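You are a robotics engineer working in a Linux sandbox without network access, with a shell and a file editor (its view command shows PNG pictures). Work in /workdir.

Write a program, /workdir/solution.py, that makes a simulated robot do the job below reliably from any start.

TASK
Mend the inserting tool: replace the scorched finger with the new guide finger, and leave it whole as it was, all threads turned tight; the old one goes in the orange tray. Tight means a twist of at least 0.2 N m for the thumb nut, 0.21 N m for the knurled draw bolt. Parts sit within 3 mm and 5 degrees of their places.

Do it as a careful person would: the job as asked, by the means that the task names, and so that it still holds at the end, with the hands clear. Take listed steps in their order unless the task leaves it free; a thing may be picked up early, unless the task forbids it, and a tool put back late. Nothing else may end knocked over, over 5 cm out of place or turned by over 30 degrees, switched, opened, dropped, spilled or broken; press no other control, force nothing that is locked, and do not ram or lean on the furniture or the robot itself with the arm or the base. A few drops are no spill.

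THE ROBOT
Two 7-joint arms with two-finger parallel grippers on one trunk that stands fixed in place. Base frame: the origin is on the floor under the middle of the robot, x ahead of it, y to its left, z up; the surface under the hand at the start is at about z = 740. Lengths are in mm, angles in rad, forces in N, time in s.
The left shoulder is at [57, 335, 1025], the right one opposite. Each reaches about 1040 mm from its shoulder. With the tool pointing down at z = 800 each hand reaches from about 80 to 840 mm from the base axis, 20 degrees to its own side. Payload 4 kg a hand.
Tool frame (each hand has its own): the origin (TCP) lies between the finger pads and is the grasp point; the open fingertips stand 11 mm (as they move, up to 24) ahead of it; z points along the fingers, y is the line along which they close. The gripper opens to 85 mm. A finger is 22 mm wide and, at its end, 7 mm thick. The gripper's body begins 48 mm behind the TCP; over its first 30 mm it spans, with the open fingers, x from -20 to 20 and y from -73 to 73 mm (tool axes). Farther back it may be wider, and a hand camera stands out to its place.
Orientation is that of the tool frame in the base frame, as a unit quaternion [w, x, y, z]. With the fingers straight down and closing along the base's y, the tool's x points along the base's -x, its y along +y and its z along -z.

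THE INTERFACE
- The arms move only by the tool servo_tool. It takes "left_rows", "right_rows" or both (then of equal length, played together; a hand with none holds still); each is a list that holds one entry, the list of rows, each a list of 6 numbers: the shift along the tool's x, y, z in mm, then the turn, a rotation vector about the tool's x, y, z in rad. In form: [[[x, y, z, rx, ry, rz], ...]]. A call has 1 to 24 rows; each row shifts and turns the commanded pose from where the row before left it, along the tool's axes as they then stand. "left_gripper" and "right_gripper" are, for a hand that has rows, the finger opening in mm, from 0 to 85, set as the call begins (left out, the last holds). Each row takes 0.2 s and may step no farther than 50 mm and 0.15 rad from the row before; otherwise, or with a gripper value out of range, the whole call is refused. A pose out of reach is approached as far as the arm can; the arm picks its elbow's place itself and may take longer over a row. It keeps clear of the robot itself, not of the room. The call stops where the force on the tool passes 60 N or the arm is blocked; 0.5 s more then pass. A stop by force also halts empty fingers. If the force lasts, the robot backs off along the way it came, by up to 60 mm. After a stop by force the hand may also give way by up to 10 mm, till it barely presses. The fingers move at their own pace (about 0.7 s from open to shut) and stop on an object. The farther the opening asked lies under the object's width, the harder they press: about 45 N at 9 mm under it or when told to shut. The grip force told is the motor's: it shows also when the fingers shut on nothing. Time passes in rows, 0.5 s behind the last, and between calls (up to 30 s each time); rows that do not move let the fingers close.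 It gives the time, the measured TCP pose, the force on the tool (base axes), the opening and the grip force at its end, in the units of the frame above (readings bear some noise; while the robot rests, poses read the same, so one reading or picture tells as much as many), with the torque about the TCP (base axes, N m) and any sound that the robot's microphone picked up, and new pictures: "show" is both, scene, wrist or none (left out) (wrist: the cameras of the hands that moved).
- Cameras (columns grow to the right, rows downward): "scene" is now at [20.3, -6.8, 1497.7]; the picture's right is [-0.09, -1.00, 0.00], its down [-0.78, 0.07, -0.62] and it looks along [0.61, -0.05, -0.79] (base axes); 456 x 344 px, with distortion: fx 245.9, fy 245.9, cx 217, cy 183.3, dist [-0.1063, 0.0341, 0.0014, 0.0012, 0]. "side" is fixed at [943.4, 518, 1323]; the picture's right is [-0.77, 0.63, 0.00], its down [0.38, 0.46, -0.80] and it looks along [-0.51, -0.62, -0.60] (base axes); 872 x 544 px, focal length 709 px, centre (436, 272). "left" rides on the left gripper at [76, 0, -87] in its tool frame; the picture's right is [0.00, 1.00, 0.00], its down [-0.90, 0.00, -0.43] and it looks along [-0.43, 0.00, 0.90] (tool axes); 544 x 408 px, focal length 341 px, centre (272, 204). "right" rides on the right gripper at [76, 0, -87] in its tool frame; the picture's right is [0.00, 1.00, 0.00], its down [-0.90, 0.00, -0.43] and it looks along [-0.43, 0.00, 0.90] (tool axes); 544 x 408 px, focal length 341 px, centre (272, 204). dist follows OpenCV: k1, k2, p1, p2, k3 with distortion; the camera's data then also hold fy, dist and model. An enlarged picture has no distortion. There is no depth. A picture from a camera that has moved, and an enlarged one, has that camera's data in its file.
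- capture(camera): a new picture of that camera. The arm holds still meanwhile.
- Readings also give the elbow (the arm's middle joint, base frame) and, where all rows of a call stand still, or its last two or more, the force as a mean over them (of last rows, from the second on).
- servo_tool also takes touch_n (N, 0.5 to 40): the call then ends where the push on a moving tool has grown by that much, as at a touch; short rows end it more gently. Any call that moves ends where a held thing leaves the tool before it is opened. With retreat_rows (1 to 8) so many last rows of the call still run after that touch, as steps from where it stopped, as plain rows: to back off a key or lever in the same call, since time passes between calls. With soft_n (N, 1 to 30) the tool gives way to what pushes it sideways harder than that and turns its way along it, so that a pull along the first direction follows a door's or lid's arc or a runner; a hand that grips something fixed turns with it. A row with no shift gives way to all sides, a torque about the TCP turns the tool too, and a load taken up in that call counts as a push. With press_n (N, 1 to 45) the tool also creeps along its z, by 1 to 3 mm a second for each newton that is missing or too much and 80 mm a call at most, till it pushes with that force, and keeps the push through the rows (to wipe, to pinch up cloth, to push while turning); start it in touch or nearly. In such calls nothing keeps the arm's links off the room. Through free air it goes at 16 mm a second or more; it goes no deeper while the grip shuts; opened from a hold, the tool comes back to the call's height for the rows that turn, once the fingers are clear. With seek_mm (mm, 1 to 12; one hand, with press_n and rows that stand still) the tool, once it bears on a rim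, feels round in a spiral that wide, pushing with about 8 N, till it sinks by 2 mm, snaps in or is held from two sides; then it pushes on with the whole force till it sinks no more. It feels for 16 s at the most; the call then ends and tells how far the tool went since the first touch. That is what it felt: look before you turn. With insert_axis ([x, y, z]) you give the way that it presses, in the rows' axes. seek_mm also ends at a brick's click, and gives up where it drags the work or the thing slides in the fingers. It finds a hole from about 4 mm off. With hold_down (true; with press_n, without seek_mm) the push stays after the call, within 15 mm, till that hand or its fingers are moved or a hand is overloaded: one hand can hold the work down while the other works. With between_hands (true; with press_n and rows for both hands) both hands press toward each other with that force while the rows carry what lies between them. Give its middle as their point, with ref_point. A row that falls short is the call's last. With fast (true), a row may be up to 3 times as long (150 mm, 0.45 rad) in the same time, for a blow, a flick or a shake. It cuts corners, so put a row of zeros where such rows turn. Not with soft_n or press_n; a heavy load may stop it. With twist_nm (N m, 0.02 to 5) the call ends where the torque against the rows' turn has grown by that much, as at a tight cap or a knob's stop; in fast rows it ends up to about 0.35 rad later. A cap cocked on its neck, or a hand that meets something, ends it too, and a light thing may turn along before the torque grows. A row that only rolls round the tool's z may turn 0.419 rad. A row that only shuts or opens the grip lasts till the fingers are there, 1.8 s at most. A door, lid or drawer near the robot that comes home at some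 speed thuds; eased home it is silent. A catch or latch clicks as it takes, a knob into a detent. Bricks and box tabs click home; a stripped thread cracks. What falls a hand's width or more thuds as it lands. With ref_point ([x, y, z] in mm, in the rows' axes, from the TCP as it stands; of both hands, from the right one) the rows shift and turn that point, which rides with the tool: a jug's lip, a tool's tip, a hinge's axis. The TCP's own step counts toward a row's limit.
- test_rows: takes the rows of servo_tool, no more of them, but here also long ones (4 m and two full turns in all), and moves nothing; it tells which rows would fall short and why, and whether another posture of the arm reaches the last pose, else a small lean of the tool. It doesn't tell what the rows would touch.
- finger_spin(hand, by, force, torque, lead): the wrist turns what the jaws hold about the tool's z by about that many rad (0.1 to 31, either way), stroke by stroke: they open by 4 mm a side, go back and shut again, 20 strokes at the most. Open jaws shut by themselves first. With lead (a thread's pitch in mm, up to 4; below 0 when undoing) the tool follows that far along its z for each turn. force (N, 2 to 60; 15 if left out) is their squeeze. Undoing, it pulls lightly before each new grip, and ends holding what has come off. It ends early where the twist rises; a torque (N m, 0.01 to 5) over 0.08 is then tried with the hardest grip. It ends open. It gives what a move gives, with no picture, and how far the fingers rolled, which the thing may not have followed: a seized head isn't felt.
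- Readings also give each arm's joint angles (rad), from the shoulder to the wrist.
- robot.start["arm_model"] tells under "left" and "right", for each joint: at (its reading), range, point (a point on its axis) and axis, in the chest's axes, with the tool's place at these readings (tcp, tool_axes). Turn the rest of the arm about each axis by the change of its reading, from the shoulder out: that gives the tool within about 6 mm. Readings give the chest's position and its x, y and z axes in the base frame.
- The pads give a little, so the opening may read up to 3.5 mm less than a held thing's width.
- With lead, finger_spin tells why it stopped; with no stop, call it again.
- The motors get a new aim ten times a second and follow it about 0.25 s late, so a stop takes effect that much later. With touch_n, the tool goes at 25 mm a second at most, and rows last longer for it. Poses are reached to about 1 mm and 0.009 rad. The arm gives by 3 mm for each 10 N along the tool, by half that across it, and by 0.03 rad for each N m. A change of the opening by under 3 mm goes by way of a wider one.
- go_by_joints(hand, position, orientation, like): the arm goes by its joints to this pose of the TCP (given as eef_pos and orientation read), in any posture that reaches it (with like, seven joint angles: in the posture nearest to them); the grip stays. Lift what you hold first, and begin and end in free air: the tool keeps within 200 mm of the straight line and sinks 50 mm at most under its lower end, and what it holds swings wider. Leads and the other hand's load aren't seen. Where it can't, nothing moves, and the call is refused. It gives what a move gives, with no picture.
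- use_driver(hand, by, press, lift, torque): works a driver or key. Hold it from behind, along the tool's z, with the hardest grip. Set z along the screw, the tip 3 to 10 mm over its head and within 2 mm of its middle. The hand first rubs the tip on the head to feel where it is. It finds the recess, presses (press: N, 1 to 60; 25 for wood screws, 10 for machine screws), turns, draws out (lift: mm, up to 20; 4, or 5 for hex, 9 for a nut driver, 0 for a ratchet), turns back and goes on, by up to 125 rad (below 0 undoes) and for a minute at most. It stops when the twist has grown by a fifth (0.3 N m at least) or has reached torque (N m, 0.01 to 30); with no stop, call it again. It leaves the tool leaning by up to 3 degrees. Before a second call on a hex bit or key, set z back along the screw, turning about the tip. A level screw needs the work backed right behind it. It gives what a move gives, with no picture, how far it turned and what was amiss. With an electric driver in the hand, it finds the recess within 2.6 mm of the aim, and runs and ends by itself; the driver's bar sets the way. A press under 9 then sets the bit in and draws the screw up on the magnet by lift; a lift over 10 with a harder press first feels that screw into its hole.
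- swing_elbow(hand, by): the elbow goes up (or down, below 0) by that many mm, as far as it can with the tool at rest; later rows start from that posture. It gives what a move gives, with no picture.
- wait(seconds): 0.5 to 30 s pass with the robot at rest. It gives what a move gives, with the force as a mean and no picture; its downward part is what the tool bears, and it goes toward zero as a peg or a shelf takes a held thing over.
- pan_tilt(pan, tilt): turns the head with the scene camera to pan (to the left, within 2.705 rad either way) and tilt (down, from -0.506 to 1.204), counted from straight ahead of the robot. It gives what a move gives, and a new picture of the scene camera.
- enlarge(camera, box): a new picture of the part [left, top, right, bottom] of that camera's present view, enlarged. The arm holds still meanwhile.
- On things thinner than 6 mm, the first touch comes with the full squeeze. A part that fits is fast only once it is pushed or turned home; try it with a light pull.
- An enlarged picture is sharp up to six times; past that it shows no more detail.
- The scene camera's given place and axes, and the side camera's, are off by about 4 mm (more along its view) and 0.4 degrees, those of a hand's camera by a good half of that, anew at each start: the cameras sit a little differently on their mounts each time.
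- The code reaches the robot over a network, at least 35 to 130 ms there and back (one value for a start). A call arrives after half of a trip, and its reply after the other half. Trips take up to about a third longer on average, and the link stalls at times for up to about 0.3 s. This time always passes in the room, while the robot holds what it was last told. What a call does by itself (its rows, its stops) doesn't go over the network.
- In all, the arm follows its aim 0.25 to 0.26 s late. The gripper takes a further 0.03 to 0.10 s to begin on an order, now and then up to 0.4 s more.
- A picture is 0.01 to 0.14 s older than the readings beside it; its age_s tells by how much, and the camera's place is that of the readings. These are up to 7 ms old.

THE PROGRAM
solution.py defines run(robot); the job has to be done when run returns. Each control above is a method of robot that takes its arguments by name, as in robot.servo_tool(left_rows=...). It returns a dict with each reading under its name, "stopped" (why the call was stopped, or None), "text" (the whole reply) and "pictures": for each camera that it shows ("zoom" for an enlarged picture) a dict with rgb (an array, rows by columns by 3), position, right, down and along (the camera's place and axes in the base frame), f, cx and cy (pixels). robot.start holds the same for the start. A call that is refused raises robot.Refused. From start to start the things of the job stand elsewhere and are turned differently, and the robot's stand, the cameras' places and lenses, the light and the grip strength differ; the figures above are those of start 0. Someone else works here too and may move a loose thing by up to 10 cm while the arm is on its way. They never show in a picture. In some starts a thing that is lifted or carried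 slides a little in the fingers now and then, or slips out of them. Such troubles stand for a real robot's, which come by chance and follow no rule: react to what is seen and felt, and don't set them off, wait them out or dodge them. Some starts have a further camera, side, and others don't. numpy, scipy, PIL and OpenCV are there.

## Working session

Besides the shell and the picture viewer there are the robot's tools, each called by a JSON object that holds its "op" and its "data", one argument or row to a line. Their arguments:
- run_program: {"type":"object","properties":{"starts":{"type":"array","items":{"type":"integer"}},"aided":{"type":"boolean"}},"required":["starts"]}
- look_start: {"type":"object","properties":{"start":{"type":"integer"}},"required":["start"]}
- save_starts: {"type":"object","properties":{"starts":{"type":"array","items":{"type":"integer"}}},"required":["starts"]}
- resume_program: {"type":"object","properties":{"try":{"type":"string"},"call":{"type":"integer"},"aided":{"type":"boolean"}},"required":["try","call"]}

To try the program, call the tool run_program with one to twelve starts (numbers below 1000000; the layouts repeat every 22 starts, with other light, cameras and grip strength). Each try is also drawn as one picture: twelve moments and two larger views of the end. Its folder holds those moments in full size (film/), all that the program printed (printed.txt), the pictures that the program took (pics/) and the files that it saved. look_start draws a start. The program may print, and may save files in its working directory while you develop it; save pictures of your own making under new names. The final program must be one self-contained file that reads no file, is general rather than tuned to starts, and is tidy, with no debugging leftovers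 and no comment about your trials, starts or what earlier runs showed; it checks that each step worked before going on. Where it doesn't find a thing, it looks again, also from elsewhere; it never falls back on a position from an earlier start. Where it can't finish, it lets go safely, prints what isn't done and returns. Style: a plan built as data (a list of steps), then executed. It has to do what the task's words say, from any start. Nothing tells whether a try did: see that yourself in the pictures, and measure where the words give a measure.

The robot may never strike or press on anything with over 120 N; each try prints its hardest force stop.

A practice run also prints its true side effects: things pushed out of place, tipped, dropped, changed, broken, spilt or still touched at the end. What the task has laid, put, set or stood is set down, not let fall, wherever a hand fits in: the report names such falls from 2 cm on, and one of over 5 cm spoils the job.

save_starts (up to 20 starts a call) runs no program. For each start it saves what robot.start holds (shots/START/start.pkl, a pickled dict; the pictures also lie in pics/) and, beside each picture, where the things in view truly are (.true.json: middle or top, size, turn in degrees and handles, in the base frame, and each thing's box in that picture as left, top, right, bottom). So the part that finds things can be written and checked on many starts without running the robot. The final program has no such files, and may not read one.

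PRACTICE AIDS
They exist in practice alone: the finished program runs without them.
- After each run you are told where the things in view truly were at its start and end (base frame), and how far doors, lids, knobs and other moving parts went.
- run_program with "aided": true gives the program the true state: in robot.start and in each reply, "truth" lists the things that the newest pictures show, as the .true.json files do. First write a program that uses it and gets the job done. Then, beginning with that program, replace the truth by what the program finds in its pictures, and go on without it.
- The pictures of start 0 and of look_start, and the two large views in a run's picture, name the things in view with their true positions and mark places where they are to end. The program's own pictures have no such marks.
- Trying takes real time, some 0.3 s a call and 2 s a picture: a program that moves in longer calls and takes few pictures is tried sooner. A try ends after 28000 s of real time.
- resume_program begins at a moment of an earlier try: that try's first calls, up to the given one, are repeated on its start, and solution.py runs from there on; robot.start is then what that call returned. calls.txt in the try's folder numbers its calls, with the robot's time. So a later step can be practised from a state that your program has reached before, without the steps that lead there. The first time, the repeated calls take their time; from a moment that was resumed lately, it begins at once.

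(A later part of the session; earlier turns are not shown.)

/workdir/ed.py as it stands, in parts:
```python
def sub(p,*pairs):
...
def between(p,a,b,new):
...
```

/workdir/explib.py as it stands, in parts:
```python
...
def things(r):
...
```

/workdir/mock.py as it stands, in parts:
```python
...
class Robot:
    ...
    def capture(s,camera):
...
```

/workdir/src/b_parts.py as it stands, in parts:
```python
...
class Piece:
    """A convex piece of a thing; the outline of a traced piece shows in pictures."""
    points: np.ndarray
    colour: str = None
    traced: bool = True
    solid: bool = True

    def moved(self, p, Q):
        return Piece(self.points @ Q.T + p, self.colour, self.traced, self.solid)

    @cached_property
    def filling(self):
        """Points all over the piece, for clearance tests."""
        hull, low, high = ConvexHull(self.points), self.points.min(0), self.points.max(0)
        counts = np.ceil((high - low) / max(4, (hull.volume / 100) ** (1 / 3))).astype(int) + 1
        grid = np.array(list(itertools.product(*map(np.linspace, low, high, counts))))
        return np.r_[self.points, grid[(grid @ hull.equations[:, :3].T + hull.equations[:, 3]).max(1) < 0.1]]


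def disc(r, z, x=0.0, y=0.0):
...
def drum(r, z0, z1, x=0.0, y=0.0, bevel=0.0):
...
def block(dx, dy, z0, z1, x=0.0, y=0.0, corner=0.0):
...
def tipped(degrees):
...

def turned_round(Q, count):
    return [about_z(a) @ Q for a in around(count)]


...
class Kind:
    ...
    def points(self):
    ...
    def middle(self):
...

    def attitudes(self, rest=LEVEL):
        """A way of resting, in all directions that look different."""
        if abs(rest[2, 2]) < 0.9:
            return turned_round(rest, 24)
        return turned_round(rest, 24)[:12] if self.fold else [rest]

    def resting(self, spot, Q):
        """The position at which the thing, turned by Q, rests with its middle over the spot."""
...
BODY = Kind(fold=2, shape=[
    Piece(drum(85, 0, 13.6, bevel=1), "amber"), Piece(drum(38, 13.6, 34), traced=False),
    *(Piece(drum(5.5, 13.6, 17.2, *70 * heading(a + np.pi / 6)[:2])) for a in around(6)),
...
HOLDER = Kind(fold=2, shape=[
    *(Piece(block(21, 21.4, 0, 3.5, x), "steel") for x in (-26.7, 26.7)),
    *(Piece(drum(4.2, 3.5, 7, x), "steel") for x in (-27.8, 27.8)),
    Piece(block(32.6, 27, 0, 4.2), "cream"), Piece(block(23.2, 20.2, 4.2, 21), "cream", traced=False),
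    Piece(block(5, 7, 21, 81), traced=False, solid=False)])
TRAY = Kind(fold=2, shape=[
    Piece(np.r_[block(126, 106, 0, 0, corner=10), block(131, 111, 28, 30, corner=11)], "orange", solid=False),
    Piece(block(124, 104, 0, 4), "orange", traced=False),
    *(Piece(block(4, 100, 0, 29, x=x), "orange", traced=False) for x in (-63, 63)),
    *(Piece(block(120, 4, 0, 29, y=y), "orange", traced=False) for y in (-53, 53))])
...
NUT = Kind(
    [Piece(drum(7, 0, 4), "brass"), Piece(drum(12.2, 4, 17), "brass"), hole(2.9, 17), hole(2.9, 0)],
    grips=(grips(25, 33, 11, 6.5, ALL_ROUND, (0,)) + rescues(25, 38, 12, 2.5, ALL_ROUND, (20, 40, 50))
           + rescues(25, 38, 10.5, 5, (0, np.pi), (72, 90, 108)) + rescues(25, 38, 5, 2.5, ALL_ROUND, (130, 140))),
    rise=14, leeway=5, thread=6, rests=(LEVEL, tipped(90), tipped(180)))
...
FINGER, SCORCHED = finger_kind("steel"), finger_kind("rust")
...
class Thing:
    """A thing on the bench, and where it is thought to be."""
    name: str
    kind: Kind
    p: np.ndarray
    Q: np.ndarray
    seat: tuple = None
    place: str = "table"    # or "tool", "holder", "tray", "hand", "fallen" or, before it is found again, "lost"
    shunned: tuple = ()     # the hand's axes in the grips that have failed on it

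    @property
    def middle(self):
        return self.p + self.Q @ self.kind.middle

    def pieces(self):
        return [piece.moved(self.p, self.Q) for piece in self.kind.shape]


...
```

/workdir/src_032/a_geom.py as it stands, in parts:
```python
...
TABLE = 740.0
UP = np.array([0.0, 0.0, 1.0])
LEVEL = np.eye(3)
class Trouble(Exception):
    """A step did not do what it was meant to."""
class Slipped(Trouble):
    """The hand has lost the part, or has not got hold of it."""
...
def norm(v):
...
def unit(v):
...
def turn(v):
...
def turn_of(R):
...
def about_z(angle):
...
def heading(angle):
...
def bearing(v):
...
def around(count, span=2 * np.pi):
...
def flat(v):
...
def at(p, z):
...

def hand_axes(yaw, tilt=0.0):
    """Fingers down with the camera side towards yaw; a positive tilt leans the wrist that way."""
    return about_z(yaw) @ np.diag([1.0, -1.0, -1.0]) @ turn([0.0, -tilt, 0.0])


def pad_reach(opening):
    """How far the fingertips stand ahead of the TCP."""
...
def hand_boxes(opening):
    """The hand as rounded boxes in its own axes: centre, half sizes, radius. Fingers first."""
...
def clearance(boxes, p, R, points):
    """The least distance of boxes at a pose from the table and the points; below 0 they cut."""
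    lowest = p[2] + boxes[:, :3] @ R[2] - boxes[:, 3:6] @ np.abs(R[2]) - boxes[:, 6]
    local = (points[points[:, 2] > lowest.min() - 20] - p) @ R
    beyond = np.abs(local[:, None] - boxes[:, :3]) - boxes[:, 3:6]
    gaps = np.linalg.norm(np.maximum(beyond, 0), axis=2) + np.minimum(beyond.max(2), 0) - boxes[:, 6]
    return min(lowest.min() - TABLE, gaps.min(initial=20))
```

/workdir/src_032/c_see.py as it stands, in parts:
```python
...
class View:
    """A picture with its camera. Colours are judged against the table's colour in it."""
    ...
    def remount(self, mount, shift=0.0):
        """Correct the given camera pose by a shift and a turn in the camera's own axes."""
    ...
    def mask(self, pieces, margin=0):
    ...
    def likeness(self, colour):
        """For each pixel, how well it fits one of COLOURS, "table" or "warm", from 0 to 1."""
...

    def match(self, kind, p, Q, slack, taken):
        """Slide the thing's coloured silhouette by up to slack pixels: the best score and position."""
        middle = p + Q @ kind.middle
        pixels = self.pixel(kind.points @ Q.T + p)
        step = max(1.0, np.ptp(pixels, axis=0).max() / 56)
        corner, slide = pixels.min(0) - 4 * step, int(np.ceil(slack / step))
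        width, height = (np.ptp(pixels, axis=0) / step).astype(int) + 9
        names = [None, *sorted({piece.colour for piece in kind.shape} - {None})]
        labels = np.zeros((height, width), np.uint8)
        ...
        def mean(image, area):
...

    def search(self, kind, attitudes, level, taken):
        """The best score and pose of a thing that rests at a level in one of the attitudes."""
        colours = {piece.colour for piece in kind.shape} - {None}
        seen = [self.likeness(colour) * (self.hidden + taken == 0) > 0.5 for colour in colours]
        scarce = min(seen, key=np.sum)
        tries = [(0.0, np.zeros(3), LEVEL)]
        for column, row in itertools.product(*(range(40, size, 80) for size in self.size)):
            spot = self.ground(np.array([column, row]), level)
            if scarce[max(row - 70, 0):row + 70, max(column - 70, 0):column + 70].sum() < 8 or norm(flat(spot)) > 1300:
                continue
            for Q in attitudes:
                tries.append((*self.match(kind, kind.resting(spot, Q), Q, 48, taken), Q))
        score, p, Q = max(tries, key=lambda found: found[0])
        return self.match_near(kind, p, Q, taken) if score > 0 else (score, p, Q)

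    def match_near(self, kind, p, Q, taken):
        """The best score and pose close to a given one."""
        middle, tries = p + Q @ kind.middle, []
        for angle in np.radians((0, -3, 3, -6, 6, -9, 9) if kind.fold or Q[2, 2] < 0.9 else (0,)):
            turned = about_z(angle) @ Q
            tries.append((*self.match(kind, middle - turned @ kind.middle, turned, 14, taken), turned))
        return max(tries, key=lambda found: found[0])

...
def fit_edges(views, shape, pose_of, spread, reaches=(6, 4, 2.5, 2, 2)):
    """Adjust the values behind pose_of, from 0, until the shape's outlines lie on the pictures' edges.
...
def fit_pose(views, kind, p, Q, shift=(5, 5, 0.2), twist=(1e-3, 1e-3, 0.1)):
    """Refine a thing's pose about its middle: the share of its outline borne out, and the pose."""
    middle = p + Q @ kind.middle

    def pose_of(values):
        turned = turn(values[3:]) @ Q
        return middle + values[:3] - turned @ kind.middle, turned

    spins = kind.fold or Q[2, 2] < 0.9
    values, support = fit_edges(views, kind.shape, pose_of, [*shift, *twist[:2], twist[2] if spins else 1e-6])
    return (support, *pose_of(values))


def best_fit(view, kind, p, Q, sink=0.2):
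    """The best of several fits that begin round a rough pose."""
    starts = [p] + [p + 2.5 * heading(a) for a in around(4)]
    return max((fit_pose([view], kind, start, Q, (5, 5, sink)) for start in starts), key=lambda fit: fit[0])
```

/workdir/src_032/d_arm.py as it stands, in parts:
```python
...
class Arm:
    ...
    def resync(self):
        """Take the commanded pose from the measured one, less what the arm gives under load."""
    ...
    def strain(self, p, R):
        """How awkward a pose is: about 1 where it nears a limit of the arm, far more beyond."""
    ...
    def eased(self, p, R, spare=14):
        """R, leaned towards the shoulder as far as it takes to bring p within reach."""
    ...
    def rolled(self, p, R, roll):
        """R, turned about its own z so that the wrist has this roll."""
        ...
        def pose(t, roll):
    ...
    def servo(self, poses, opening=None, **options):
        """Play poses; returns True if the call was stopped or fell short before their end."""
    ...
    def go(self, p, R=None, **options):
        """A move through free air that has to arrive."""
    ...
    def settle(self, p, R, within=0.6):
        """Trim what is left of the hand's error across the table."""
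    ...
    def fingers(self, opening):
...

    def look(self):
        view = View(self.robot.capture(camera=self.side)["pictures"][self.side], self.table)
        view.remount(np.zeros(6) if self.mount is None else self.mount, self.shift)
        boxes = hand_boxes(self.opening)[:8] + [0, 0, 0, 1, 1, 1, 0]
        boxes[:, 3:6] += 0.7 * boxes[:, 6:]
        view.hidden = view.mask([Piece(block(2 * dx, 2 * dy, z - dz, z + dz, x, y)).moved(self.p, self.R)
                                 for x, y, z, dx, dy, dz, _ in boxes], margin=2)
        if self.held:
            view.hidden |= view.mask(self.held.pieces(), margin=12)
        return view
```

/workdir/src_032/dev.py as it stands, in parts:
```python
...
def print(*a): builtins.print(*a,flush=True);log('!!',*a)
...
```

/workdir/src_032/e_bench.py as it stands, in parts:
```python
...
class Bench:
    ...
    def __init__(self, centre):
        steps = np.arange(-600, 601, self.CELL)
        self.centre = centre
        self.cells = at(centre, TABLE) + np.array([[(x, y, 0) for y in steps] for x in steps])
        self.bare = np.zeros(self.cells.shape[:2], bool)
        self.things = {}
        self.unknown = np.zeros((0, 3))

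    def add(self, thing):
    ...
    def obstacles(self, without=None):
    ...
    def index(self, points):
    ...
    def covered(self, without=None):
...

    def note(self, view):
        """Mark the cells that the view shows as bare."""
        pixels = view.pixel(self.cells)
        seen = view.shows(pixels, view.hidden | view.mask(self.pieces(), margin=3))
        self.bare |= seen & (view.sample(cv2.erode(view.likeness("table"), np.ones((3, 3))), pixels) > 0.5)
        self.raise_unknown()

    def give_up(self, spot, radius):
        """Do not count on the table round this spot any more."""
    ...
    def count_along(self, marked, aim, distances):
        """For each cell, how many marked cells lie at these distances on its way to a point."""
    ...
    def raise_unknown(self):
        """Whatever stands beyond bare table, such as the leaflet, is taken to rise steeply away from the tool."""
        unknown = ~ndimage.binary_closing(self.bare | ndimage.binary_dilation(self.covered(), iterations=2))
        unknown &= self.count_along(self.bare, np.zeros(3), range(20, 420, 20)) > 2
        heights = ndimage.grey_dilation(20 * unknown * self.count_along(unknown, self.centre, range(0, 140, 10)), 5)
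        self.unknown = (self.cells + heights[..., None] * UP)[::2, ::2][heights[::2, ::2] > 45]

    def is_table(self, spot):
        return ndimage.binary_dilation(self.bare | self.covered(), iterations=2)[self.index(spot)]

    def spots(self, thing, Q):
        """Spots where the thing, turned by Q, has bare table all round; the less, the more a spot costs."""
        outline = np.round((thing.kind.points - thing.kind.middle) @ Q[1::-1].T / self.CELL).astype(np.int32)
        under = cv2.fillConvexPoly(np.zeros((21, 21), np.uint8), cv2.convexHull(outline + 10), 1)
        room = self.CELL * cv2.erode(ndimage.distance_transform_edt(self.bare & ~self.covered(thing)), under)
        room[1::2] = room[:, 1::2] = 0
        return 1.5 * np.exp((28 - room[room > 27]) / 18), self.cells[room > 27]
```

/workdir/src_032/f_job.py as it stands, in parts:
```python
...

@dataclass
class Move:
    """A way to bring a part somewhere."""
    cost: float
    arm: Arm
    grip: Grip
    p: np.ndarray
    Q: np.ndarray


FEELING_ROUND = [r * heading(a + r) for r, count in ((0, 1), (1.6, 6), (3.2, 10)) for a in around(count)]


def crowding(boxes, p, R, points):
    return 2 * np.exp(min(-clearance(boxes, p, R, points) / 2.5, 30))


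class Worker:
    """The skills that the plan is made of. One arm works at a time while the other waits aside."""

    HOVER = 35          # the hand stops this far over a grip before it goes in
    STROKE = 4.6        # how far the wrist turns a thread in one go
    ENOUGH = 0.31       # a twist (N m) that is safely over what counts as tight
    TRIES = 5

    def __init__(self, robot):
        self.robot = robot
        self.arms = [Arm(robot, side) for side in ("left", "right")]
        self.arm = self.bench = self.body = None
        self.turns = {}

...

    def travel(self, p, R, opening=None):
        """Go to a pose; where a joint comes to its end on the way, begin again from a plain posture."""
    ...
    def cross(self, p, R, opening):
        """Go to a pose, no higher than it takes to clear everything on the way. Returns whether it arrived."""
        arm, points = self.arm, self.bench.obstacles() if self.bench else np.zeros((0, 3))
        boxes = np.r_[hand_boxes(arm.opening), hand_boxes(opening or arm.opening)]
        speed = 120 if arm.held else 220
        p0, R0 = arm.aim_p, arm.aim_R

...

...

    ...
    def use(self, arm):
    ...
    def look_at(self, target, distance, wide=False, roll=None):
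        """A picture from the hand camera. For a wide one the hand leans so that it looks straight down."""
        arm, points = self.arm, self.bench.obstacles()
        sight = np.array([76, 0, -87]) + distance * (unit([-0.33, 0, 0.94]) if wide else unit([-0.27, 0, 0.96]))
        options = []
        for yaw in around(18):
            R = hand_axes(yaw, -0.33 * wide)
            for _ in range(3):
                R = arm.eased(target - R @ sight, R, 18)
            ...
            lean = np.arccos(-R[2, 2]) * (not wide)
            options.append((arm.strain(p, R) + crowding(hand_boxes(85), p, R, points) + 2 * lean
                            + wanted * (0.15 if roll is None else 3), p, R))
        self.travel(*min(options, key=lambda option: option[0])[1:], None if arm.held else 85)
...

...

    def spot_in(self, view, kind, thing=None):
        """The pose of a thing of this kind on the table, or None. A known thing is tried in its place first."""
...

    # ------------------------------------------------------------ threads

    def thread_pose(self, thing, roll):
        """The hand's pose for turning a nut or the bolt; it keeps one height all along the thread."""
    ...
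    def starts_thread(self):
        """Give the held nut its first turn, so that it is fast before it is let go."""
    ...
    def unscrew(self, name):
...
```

```bash
cd /workdir && cat > /tmp/r1.py <<'EOF'
from ed import *
sub('a_geom.py',
'''def hand_axes(yaw''','''def meeting(origins, targets):
    """The point nearest to the lines that run from the origins through the targets."""
    across = [LEVEL - np.outer(way, way) for way in map(unit, np.subtract(targets, origins))]
    return np.linalg.solve(sum(across) + 1e-3 * LEVEL, sum(map(np.dot, across, origins)) + 1e-3 * targets[0])


def hand_axes(yaw''',
'''    gaps = np.linalg.norm(np.maximum(beyond, 0), axis=2) + np.minimum(beyond.max(2), 0) - boxes[:, 6]
    return min(lowest.min() - TABLE, gaps.min(initial=20))
''','''    gaps = np.linalg.norm(np.maximum(beyond, 0), axis=2) + np.minimum(beyond.max(2), 0) - boxes[:, 6]
    return min(lowest.min() - TABLE, gaps.min(initial=20))


def crowding(boxes, p, R, points):
    """A cost that grows steeply as the boxes come near the table or the points."""
    return 2 * np.exp(min(-clearance(boxes, p, R, points) / 2.5, 30))
''')
sub('b_parts.py',
'''    solid: bool = True

    def moved(self, p, Q):
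        return Piece(self.points @ Q.T + p, self.colour, self.traced, self.solid)
''','''    solid: bool = True
    floor: bool = False     # whether a fallen part can come to lie on it

    def moved(self, p, Q):
        return replace(self, points=self.points @ Q.T + p)
''',
'''Piece(drum(85, 0, 13.6, bevel=1), "amber"), Piece''','''Piece(drum(85, 0, 13.6, bevel=1), "amber", floor=True), Piece''',
'''Piece(block(124, 104, 0, 4), "orange", traced=False),''','''Piece(block(124, 104, 0, 4), "orange", traced=False, floor=True),''',
'''    def attitudes(self, rest=LEVEL):
        """A way of resting, in all directions that look different."""
        if abs(rest[2, 2]) < 0.9:
            return turned_round(rest, 24)
''','''    def attitudes(self, rest=LEVEL):
        """A way of resting, in all directions that look different."""
        if lying(rest):
            return turned_round(rest, 24)
''',
'''def turned_round(Q, count):''','''def lying(Q):
    return abs(Q[2, 2]) < 0.9


def turned_round(Q, count):''',
'''    place: str = "table"    # or "tool", "holder", "tray", "hand", "fallen" or, before it is found again, "lost"
''','''    place: str = "table"    # or "tool", "holder", "tray", "hand", "flange" or "lost"
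''')
sub('c_see.py',
'''    def match(self, kind, p, Q, slack, taken):''','''    def plain(self, area):
        """The part of an area that has the area's commonest colour."""
        if not area.any():
            return area
        difference = (self.lab - np.median(self.lab[area], 0)) * [0.6, 1, 1]
        return area & (np.linalg.norm(difference, axis=2) < 7)

    def match(self, kind, p, Q, slack, taken):''',
'''    def search(self, kind, attitudes, level, taken):
        """The best score and pose of a thing that rests at a level in one of the attitudes."""''',
'''    def search(self, kind, attitudes, level, taken, likely=lambda spot: True):
        """The best score and pose of a thing that rests on a likely spot in one of the attitudes."""''',
'''            if scarce[max(row - 70, 0):row + 70, max(column - 70, 0):column + 70].sum() < 8 or norm(flat(spot)) > 1300:
                continue
            for Q in attitudes:
                tries.append((*self.match(kind, kind.resting(spot, Q), Q, 48, taken), Q))
''','''            near = scarce[max(row - 70, 0):row + 70, max(column - 70, 0):column + 70]
            if near.sum() < 8 or norm(flat(spot)) > 1300:
                continue
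            for Q in attitudes:
                score, p = self.match(kind, kind.resting(spot, Q), Q, 48, taken)
                tries.append((score * likely(p + Q @ kind.middle), p, Q))
''',
'''if kind.fold or Q[2, 2] < 0.9 else (0,)):''','''if kind.fold or lying(Q) else (0,)):''',
'''    spins = kind.fold or Q[2, 2] < 0.9
''','''    spins = kind.fold or lying(Q)
''')
between('c_see.py','def best_fit(',None,'''def sighting(view, kind, score, p, Q):
    """Refine a colour match by the edges: how sure it is, from 0 to 1, and the pose."""
    if score < 0.3:
        return 0.0, p, Q
    starts = [p] + [p + 2.5 * heading(a) for a in around(4)]
    support, p, Q = max((fit_pose([view], kind, start, Q, (5, 5, 2 if kind is TRAY else 0.2)) for start in starts),
                        key=lambda fit: fit[0])
    return score * support, p, Q


def from_two_sides(views, masks, kind, middle, levels):
    """How a thing rests near a point, on one of the levels or propped up: how sure that is, and the pose."""
    def placed(Q):
        scores, spots = zip(*(view.match(kind, middle - Q @ kind.middle, Q, 36, taken)
                              for view, taken in zip(views, masks)))
        met = meeting([view.origin for view in views], [spot + Q @ kind.middle for spot in spots])
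        return np.mean(scores), met, Q

    fits = []
    for rest in kind.rests:
        for score, met, Q in sorted(map(placed, kind.attitudes(rest)), key=lambda guess: -guess[0])[:3]:
            if kind.fold or lying(Q):
                score, met, Q = max((placed(about_z(a) @ Q) for a in (-0.09, 0, 0.09)), key=lambda guess: guess[0])
            p = min((kind.resting(at(met, z), Q) for z in levels), key=lambda p: norm(p + Q @ kind.middle - met))
            support, *pose = fit_pose(views, kind, p, Q, (5, 5, 2 if kind is TRAY else 0.3))
            fits.append((support * np.sqrt(score), *pose))
            support, *pose = fit_pose(views, kind, met - Q @ kind.middle, Q, (5, 5, 5), (0.15, 0.15, 0.1))
            fits.append(((support - 0.1) * np.sqrt(score), *pose))
    return max(fits, key=lambda fit: fit[0])


''')
between('d_arm.py','    def look(self):',None,'''    def look(self):
        """A picture from the hand camera. If it shows that the held part has slid, the hold is put right."""
        view = View(self.robot.capture(camera=self.side)["pictures"][self.side], self.table)
        view.remount(np.zeros(6) if self.mount is None else self.mount, self.shift)
        boxes = hand_boxes(self.opening)[:8] + [0, 0, 0, 1, 1, 1, 0]
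        boxes[:, 3:6] += 0.7 * boxes[:, 6:]
        view.hidden = view.mask([Piece(block(2 * dx, 2 * dy, z - dz, z + dz, x, y)).moved(self.p, self.R)
                                 for x, y, z, dx, dy, dz, _ in boxes], margin=2)
        if self.held:
            self.check_load(view)
            view.hidden |= view.mask(self.held.pieces(), margin=12)
        return view

    def check_load(self, view):
        thing = self.held
        pads = self.p + self.R[:, 2] * (pad_reach(self.opening) - 6)

        def fit(drop, pivot):
            def pose_of(values):
                tipping = turn(self.R[:, 1] * (pivot + values[3]))
                return pads + tipping @ (thing.p - pads) + self.R @ values[:3] - drop * UP, tipping @ thing.Q

            values, support = fit_edges([view], thing.kind.shape, pose_of, [1.5, 0.7, 2, 0.06], (8, 5, 3, 2))
            return (support - 0.12 * bool(drop or pivot), *pose_of(values))

        support, p, Q = max(itertools.starmap(fit, itertools.product((0, 5, 10), (0, -0.25, 0.25, -0.5, 0.5))),
                            key=lambda found: found[0])
        shift = np.linalg.norm(thing.kind.points @ (Q - thing.Q).T + p - thing.p, axis=1).max()
        if support > 0.4 and shift > 4:
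            print(f"the {thing.name} has slid by {shift:.0f} mm in the fingers")
            thing.p, thing.Q = p, Q
            self.hold_on(thing, replace(self.hold, exact=False))

    def hold_on(self, thing, grip):
        """Note how the thing sits between the shut fingers, which have centred it."""
        offset, axes = thing.Q.T @ (self.p - thing.p), thing.Q.T @ self.aim_R
        self.hold = replace(grip, offset=offset - axes[:, 1] * (offset @ axes[:, 1]), axes=axes)
        self.held, thing.place = thing, "hand"


''')
sub('e_bench.py',
'''        self.things = {}
''','''        self.heights = np.zeros(self.bare.shape)    # of what stands on the table and is no part of the job
        self.things = {}
''',
'''    def note(self, view):''','''    def taken(self, view, without=None):
        """The pixels that the known things account for. What lies on a floor differs from it in colour."""
        pieces = [piece for piece in self.pieces(without) if piece.solid]
        taken = view.mask([piece for piece in pieces if not piece.floor], margin=2)
        for floor in (piece for piece in pieces if piece.floor):
            taken |= view.plain(view.mask([floor]) > taken | view.hidden)
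        return taken

    def note(self, view):''',
'''        heights = ndimage.grey_dilation(20 * unknown * self.count_along(unknown, self.centre, range(0, 140, 10)), 5)
        self.unknown = (self.cells + heights[..., None] * UP)[::2, ::2][heights[::2, ::2] > 45]

    def is_table(self, spot):
        return ndimage.binary_dilation(self.bare | self.covered(), iterations=2)[self.index(spot)]
''','''        depth = unknown * self.count_along(unknown, self.centre, range(0, 140, 10))
        self.heights = ndimage.grey_dilation(20 * depth, 5)
        contours = []
        for height in range(50, 290, 20):
            above = self.heights[::2, ::2] > height
            contours.append(self.cells[::2, ::2][above & ~ndimage.binary_erosion(above)] + height * UP)
        self.unknown = np.concatenate(contours)

    def table_test(self):
        """A test whether a spot lies over the known part of the table."""
        table = ndimage.binary_closing(self.bare | self.covered(), iterations=4)
        table = ndimage.binary_dilation(table, iterations=2)
        return lambda spot: table[self.index(spot)]
''',
'''        return 1.5 * np.exp((28 - room[room > 27]) / 18), self.cells[room > 27]
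''','''        from_high = self.CELL * ndimage.distance_transform_edt(self.heights < 110)
        costs = 1.5 * np.exp((28 - room) / 18) + 1.5 * np.exp((100 - from_high) / 25)
        return costs[room > 27], self.cells[room > 27]
''')
EOF
python3 /tmp/r1.py && sed -n 1,60p g5.py | cut -c1-220; cat vlib.py | head -40 | cut -c1-220
```

```text
from vlib import *
def calib(s):
    info=json.loads(open(f'runs/026_start{s}/printed.txt').read().strip().split('\n')[-1])
    fs=[x for x in sorted(glob.glob(f'runs/026_start{s}/pics/*_{info["side"]}.png')) if '/000_' not in x]
    V=[hide_hand(View(load(f))) for f in fs]+[View(load(sorted(glob.glob(f'runs/026_start{s}/pics/*_zoom.png'))[-1]))]
    p,Q=at(info['C'],740),about_z(info['yaw'])
    def pose_of(x):
        for w in V:w.remount(x[4:])
        return p+x[:3],about_z(x[3])@Q
    x,q=fit_edges(V[:4],TOOL.shape,pose_of,[5,5,2,.05,2,2,2,.005,.005,.005],(9,7,5,3,2,2))
    return V,*pose_of(x),x[4:]
def dims(make,g,cases,spread,reaches=(9,7,5,4,3,2.5,2,2)):
    g=np.array(g,float)
    for reach in reaches:
        K=make(g);A=[];b=[]
        for c in cases:
            v=c[0]
            if c[3] is not None:q,c[1],c[2]=fit_pose([v],K,c[1],c[2],c[3])
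            p,Q=c[1:3]
            for i,pc in enumerate(K.shape):
                if not pc.traced:continue
                sh=[Piece(o.points,o.colour,j==i,o.solid) for j,o in enumerate(K.shape)]
                pts,n=v.outline(sh,p,Q)
                if len(pts)<3:continue
                px=v.pixel(pts@Q.T+p);off,w=v.edges(px,n,reach)
                idx=np.argmin(np.linalg.norm(pts[:,None]-pc.points[None],axis=2),1);J=[]
                for k in range(len(g)):
                    h=g.copy();h[k]+=.01;dP=(make(h).shape[i].points-pc.points)[idx]
                    J.append(np.sum((v.pixel((pts+dP)@Q.T+p)-px)*n,1)/.01)
                w=w/(1+(off/(reach/2))**2);A.append(np.array(J).T*w[:,None]);b.append(off*w)
        A=np.concatenate(A);b=np.concatenate(b);g=g+np.linalg.solve(A.T@A+np.eye(len(g))*spread,A.T@b)
    return g
if __name__=='__main__':
    cases=[];ims=[]
    for s in [0,2,4,7,13,15,21]:
        V,p,Q,m=calib(s);cases.append([V[-1],p+Q@[210,60,0],Q,None]);cases.append([V[5],p+Q@[210,60,0],Q,None])
    def make(g):
        a,b,t,x,r,zb,bx,by,bz,cx,cy,cz=g
        return Kind(fold=2,shape=[*(Piece(block(a-bx/2,b,0,t,s*(a+bx/2)/2),'steel') for s in(-1,1)),*(Piece(drum(r,t,zb,s*x)) for s in(-1,1)),Piece(block(bx,by,0,bz),'cream'),Piece(block(cx,cy,bz,cz),'cream'),*[Piece(q.p
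    g=dims(make,[37,22,1.5,26.5,4.5,4.5,31,27,4,21,21,20],cases,3,(12,9,7,5,4,3,2.5,2,2));print(g)
    for c in cases:
        q,p,Q=fit_pose([c[0]],make(g),c[1],c[2]);print(round(q,2),p-c[1],end=' | ')
    mont([draw(c[0],[(make(g).shape[:6]+[q.moved(UP*4,LEVEL) for q in FINGER.shape],c[1],c[2])],2,720) for c in cases[0:12:2]],'v/a.png',3,0.8)
import json,glob,sys,os,time
for _f in('a_geom','b_parts','c_see'):exec(open(f'/workdir/src/{_f}.py').read())
from mont import mont
np.set_printoptions(precision=2,suppress=True,linewidth=200)
def load(f):
    d=json.load(open(f[:-4]+'.json'));d['rgb']=cv2.imread(f)[:,:,::-1].copy()
    for k in('position','right','down','along'):d[k]=np.array(d[k])
    return d
def hide_hand(v,opening=85):
    o,A=v.given;cam=np.array([[0,1,0],[-.902,0,-.431],[-.431,0,.902]]).T;R=A@cam.T;p=o-R@[76,0,-87]
    P=[Piece(block(*2*(b[3:5]+b[6]),-b[5]-b[6],b[5]+b[6])+b[:3]).moved(p,R) for b in hand_boxes(opening)[:8]]
    v.hidden=v.mask(P,3);return v
def draw(v,items,scale=2,crop=None):
    im=cv2.resize((v.rgb[:,:,::-1]*255*np.where(v.hidden,0.6,1)[...,None]+v.hidden[...,None]*np.array([60,0,0])).clip(0,255).astype(np.uint8),None,fx=scale,fy=scale,interpolation=cv2.INTER_CUBIC)
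    allp=[]
    for shape,p,Q in items:
        pts,n=v.outline(shape,p,Q);px=(v.pixel(pts@Q.T+p)+0.5)*scale-0.5;allp.append(px)
        for q in px: cv2.circle(im,(int(round(q[0])),int(round(q[1]))),1 if scale>2 else 0,(0,255,0),-1)
    if crop and len(np.concatenate(allp)):
        c=np.concatenate(allp);c=((c.min(0)+c.max(0))/2).astype(int)
        im=cv2.getRectSubPix(im,(crop,crop),(float(c[0]),float(c[1])))
    return im
def truth(s,name):
    o=[]
    for f in glob.glob(f'/workdir/shots/{s%22}/pics/*.true.json'):
        o+=[t for t in json.load(open(f))['things'] if name in t['name'] and 'centre' in t]
    return o
```

```bash
cd /workdir && cat > /tmp/r2.py <<'EOF'
from ed import *
sub('e_bench.py','view.mask([floor]) > taken | view.hidden','view.mask([floor]) > (taken | view.hidden)')
between('f_job.py','@dataclass\nclass Move','class Worker:','''@dataclass
class Goal:
    """A pose in which a part may be left."""
    cost: float
    place: str
    p: np.ndarray
    Q: np.ndarray


@dataclass
class Move:
    """A way to bring a part to a goal."""
    arm: Arm
    grip: Grip
    goal: Goal


SEATED = ("tool", "holder")
FEELING_ROUND = [r * heading(a + r) for r, count in ((0, 1), (1.6, 6), (3.2, 10)) for a in around(count)]


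''')
sub('f_job.py','    TRIES = 5\n','    TRIES = 9           # how often a part is picked up or offered to its place before giving up\n',
'''        for yaw in around(18):
            R = hand_axes(yaw, -0.33 * wide)
''','''        for yaw, farther in itertools.product(around(18), (0, 60, 130)):
            sight = np.array([76, 0, -87]) + (distance + farther) * unit([-0.33 if wide else -0.27, 0, 0.95])
            R = hand_axes(yaw, -0.33 * wide)
''',
'''        sight = np.array([76, 0, -87]) + distance * (unit([-0.33, 0, 0.94]) if wide else unit([-0.27, 0, 0.96]))
''','',
'''crowding(hand_boxes(85), p, R, points) + 2 * lean
''','''crowding(boxes, p, R, points) + 2 * lean + farther / 8
''',
'''        arm, points = self.arm, self.bench.obstacles()
        options = []
''','''        arm, points = self.arm, self.bench.obstacles()
        boxes, options = hand_boxes(85) + [0, 0, 0, 0, 0, 0, 10], []
''')
between('f_job.py','    def spot_in(self','    # ------------------------------------------------------------ threads','''    def spot_in(self, view, kind, without=None):
        """The likeliest pose of a thing of this kind in a wide view, or None."""
        on_table = self.bench.table_test()

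        def likely(spot):
            return norm(spot - self.body.p) < 450 if kind in (TRAY, HOLDER) else on_table(spot)

        attitudes = [Q for rest in kind.rests for Q in kind.attitudes(rest)]
        found = view.search(kind, attitudes, self.body.p[2], self.bench.taken(view, without), likely)
        sureness, p, Q = sighting(view, kind, *found)
        return (p, Q) if sureness > 0.22 else None

    def look_closely(self, thing, roll=None):
        breadth, _, height = np.ptp(thing.kind.points, axis=0)
        return self.look_at(thing.middle, 190 + 0.7 * breadth + 0.3 * height, roll=roll)

    def locate(self, thing):
        """Look closely at a loose thing; where it is not as it was left, search round about."""
        kind, last = thing.kind, at(thing.middle, TABLE)
        if thing.place == "table":
            view = self.look_closely(thing)
            sureness, p, Q = sighting(view, kind, *view.match_near(kind, thing.p, thing.Q, self.bench.taken(view, thing)))
            if sureness > 0.35:
                thing.p, thing.Q = p, Q
                return
            print(f"the {thing.name} is not as it was left; looking for it")
        thing.place = "lost"
        steps = [r * heading(a + bearing(-last)) for r, count in ((0, 2), (150, 3), (280, 6)) for a in around(count)]
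        for i, step in enumerate(steps):
            if not self.bench.table_test()(last + step):
                continue
            view = self.look_at(last + step, 380 if i else 300, wide=True, roll=1.5 * np.sign(-self.arm.roll) if i == 1 else None)
            self.bench.note(view)
            found = self.spot_in(view, kind)
            if found and self.study(thing, *found):
                return
        raise Trouble(f"the {thing.name} is nowhere to be seen")

    def study(self, thing, p, Q):
        """Make sure from two sides of a thing that was sighted in a pose. Returns whether it is there."""
        kind, tray, level, former = thing.kind, self.bench.things["tray"], self.body.p[2], thing.Q
        sighted = replace(thing, p=p, Q=Q, place="table")
        self.bench.add(sighted)
        views = [self.look_closely(sighted, roll) for roll in np.array([1.0, -1.0]) * np.copysign(1.2, self.arm.roll)]
        self.bench.add(thing)
        floors = [piece.points[:, 2].max() for piece in self.bench.pieces() if piece.floor]
        sureness, p, Q = from_two_sides(views, [self.bench.taken(view) for view in views], kind, sighted.middle,
                                        [level, *floors])
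        if sureness < 0.35:
            return False
        turned_over = kind.fold and not lying(Q) and Q[:, 0] @ former[:, 0] < 0
        thing.p, thing.Q, thing.place = p, Q @ about_z(np.pi * bool(turned_over)), "table"
        if np.linalg.norm((kind.points @ Q.T + p - self.body.p)[:, :2], axis=1).min() < 92:
            thing.place = "flange"
        elif thing is not tray and np.all(np.abs(tray.Q.T @ (thing.middle - tray.p)) < [60, 50, 22]):
            thing.place = "tray"
        return True

    # ------------------------------------------------------------ planning a move

    def choose(self, thing, place):
        """The easiest move to the place or, if there is none, to where the part can be gripped anew."""
        stages = [lambda: self.holder_goals() if thing.kind is FINGER else []]
        stages += [lambda rest=rest: self.table_goals(thing, rest) for rest in thing.kind.rests]
        if place != "table":
            stages.insert(0, lambda: self.seat_goals(thing) if place == "tool" else self.tray_goals())
        for goals in stages:
            move = self.easiest(thing, sorted(goals(), key=lambda goal: goal.cost))
            if move:
                return move
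        raise Trouble(f"neither hand can move the {thing.name}")

    def easiest(self, thing, goals):
        points, best, bound = self.bench.obstacles(thing), None, 40

        def effort(arm, grip, pose):
            hand, R = grip.hand(pose.p, pose.Q)
            if R[2, 2] > -0.3 or abs(R[2, 1]) > 0.45:
                return np.inf
            rise = max(thing.kind.rise * (pose.place in SEATED), self.HOVER)
            return arm.strain(hand, R) + 0.5 * arm.strain(hand + UP * rise, R) + 100 * R[2, 1] ** 2

        def tightness(grip, pose):
            return crowding(hand_boxes(grip.opening), *grip.hand(pose.p, pose.Q), points)

        if thing.place == "hand":
            picks = [(0, self.arm, self.arm.hold)]
        else:
            picks = [(grip.cost + effort(arm, grip, thing) + 2.5 * (arm is not self.arm)
                      + 3 * sum(np.sum(grip.axes * axes) > 2.8 for axes in thing.shunned), arm, grip)
                     for arm in self.arms for grip in thing.kind.grips]
        for first, arm, grip in sorted(picks, key=lambda pick: pick[0]):
            if first < bound and thing.place != "hand":
                first += tightness(grip, thing)
            for goal in goals:
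                if first + goal.cost > bound - 0.3 or goal.place == "tool" and not grip.exact:
                    break
                for spin in (-grip.yaw, np.pi - grip.yaw) if lying(goal.Q) else (0,):
                    spun = replace(goal, Q=goal.Q @ about_z(spin))
                    total = first + goal.cost + effort(arm, grip, spun)
                    total += tightness(grip, spun) if total < bound else 0
                    if total < bound:
                        best, bound = Move(arm, grip, spun), total
        return best

    def table_goals(self, thing, rest):
        """Places on the table that are near, roomy and well within the arm's reach."""
        kind, goals = thing.kind, []
        for Q in turned_round(about_z(bearing(thing.Q[:, 0])) @ rest, 12 if kind.fold or lying(rest) else 8):
            costs, spots = self.bench.spots(thing, Q)
            reach = np.linalg.norm((spots - self.arm.shoulder)[:, :2], axis=1)
            costs += np.linalg.norm((spots - thing.p)[:, :2], axis=1) / 120 + 0.1 * norm(turn_of(Q @ thing.Q.T))
            costs += np.exp((reach - 720) / 12) + np.exp((330 - reach) / 30)
            goals += [Goal(costs[k], "table", kind.resting(at(spots[k], self.body.p[2]), Q), Q)
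                      for k in np.argsort(costs)[:16]]
        return goals

    def seat_goals(self, thing):
        p, Q = thing.seat
        if thing.kind is NUT:
            Q = self.thread_pose(thing, 0)[1] @ hand_axes(0).T
        return [Goal(0 if a == 0 or thing.kind.thread else 2.5, "tool", p + UP * thing.kind.thread, Q @ about_z(a))
                for a in around(thing.kind.fold or 12)]

    def holder_goals(self):
        holder = self.bench.things["holder"]
        return [Goal(0, "holder", holder.p + 4 * UP, holder.Q @ about_z(a)) for a in around(2)]

    def tray_goals(self):
        """The finger's foot comes down to one side of the tray's floor, so that it lies down across the middle."""
        floor = self.bench.things["tray"].p + 7 * UP
        return [Goal(cost, "tray", floor - 39 * unit(flat(Q[:, 2])), Q)
                for tilt, cost in ((70, 0), (62, 0.6), (52, 2), (40, 5), (85, 5)) for Q in turned_round(tipped(tilt), 16)]

    # ------------------------------------------------------------ handling parts

    def pick(self, thing, place):
        """Take a part with the hand and the grip that suit where it is to go."""
        self.use(self.choose(thing, place).arm)
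        if thing.place == "holder":
            self.locate(self.bench.things["holder"])
            goal = min(self.holder_goals(), key=lambda goal: norm(goal.Q - thing.Q))
            thing.p, thing.Q = goal.p, goal.Q
        elif thing.place == "table":
            self.locate(thing)
        move = self.choose(thing, place)
        self.use(move.arm)
        self.take(thing, move.grip)

    def take(self, thing, grip):
        """Grip a part and lift it free."""
        arm, place = self.arm, thing.place
        p, R = grip.hand(thing.p, thing.Q)
        self.travel(p + UP * self.HOVER, R, grip.opening)
        arm.settle(p + UP * self.HOVER, R)
        if not self.descend(p, R) or not self.closes_on(grip, p, R):
            thing.shunned += (grip.axes,)
            self.missed(thing, grip)
        arm.hold_on(thing, grip)
        for limit in (8, 14):
            if not arm.move(p + UP * (thing.kind.rise if place in SEATED else 15), R, speed=25, touch_n=limit):
                return
        self.lower(p, R, 3)
        self.let_go(place)
        thing.shunned += (grip.axes,)
        if thing.kind.thread and place == "tool":
            self.unscrew(thing.name)
        raise Slipped(f"the {thing.name} did not come free")

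    def descend(self, p, R):
        """Go down round a part with open fingers. Returns whether nothing was in the way."""
        return not self.arm.move(p, R, speed=25, touch_n=5) or self.arm.aim_p[2] < p[2] + 3

    def closes_on(self, grip, p, R, squeeze=0.0, within=0.6):
        self.arm.settle(p, R, within)
        self.arm.fingers(squeeze)
        return -4.5 < self.arm.opening - grip.width < 3.5

    def missed(self, thing, grip):
        self.arm.fingers(grip.opening)
        self.back_off()
        thing.place = "lost"
        raise Slipped(f"the fingers did not find the {thing.name}")

    def back_off(self):
        p = self.arm.aim_p + UP * self.HOVER
        self.arm.go(p, self.arm.eased(p, self.arm.aim_R, 6), speed=70)

    def let_go(self, place):
        arm = self.arm
        arm.held.place, arm.held = place, None
        arm.fingers(arm.hold.opening)
        self.back_off()

    def lower(self, p, R, limit, beyond=7):
        """Go down to just below p, gently at the end. Returns how far over p the hand was stopped."""
        arm = self.arm
        if not (arm.aim_p[2] > p[2] + 9 and arm.move(p + 6 * UP, R, speed=22, touch_n=limit)):
            arm.move(p - beyond * UP, R, speed=10, touch_n=limit)
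        return arm.aim_p[2] - p[2]

    def warmth(self, view, patch, without=None):
        """The share of a patch on which the view shows warm colours, known things apart."""
        area = view.mask([Piece(patch)]) > (view.hidden | view.mask(self.bench.pieces(without), margin=8))
        return view.likeness("warm")[area].mean() if area.any() else float(without is not None)

    def put_down(self, goal):
        """Set the held part down on the table or in the tray, after a last look at the spot."""
        arm, thing, hold, tray = self.arm, self.arm.held, self.arm.hold, self.bench.things["tray"]
        hand, R = hold.hand(goal.p, goal.Q)
        under = (goal.p + thing.kind.points @ goal.Q.T) * [1, 1, 0] + self.body.p[2] * UP
        self.travel(hand + self.HOVER * UP, R)
        view = arm.look()
        if arm.hold is not hold:
            return
        if goal.place == "tray":
            as_expected = self.warmth(view, tray.p + disc(45, 4), tray) > 0.85
        else:
            as_expected = self.warmth(view, np.concatenate([under + shift for shift in disc(20, 0)])) < 0.08
        if as_expected:
            if -14 < self.lower(hand, R, 3, beyond=15) < 12:
                thing.p, thing.Q = at(thing.p, goal.p[2]), goal.Q
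                return self.let_go(goal.place)
            self.back_off()
        print(f"the place for the {thing.name} is not as it was; choosing anew")
        if goal.place == "table":
            self.bench.give_up(under.mean(0), 60)

    def insert(self, goal):
        """Lower the held part into its seat, feeling round where it catches."""
        arm, thing, hold = self.arm, self.arm.held, self.arm.hold
        hand, R = hold.hand(goal.p, goal.Q)
        if thing.kind is NUT:
            R = arm.rolled(hand, R, -self.STROKE / 2)
        above, centre, lowest = hand + UP * thing.kind.rise, hand, np.inf
        self.travel(above + 20 * UP, arm.eased(above + 20 * UP, R, 6))
        for i, shift in enumerate(FEELING_ROUND):
            if i < 2:
                arm.look()
            if arm.hold is not hold:
                break
            if i:
                arm.move(arm.aim_p + 3 * UP, R, speed=20)
                arm.move(at(centre + shift, arm.aim_p[2]), R, speed=20, touch_n=8)
            else:
                arm.go(above, R, speed=50, rest=1)
                arm.settle(above, R)
            height = self.lower(centre + shift, R, 7 if i else 4)
            if height < lowest - 3:
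                centre, lowest = at(arm.aim_p, hand[2]), height
            if height < -6:
                break
            if height < thing.kind.leeway and (thing.kind is not NUT or self.starts_thread()):
                if height > 1 and not thing.kind.thread:
                    self.press_home()
                thing.p, thing.Q = goal.p, goal.Q
                return self.let_go(goal.place)
        if arm.hold is hold:
            print(f"the {thing.name} does not go in; gripping it anew")
            thing.shunned += (hold.axes,)
            arm.hold = replace(hold, exact=False)
        if arm.aim_p[2] < above[2]:
            arm.move(at(arm.aim_p, above[2]), R, speed=25, touch_n=12)

    def press_home(self):
        """Push the held part down while it circles a little."""
        p, R = self.arm.aim_p, self.arm.aim_R
        self.arm.servo([(p + 0.9 * heading(a), R) for a in around(12, 4 * np.pi)] + [(p, R)] * 2, press_n=10)
        self.arm.resync()

    def recover(self, thing):
        """After a slip: a part that fell right over a seat is felt for there, any other is looked for."""
        arm = self.arm
        arm.fingers(arm.hold.opening)
        self.back_off()
        thing.place = "lost"
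        seats = [Goal(0, "tool", thing.seat[0] + UP * thing.kind.thread, thing.seat[1])]
        for seat in seats + self.holder_goals() * (thing.kind is FINGER):
            if norm(flat(thing.p - seat.p)) < 5 and not lying(thing.Q):
                thing.p, thing.Q = seat.p, seat.Q
                return self.retake(thing, seat.place)

''')
EOF
echo
```

```text
(no output)
```

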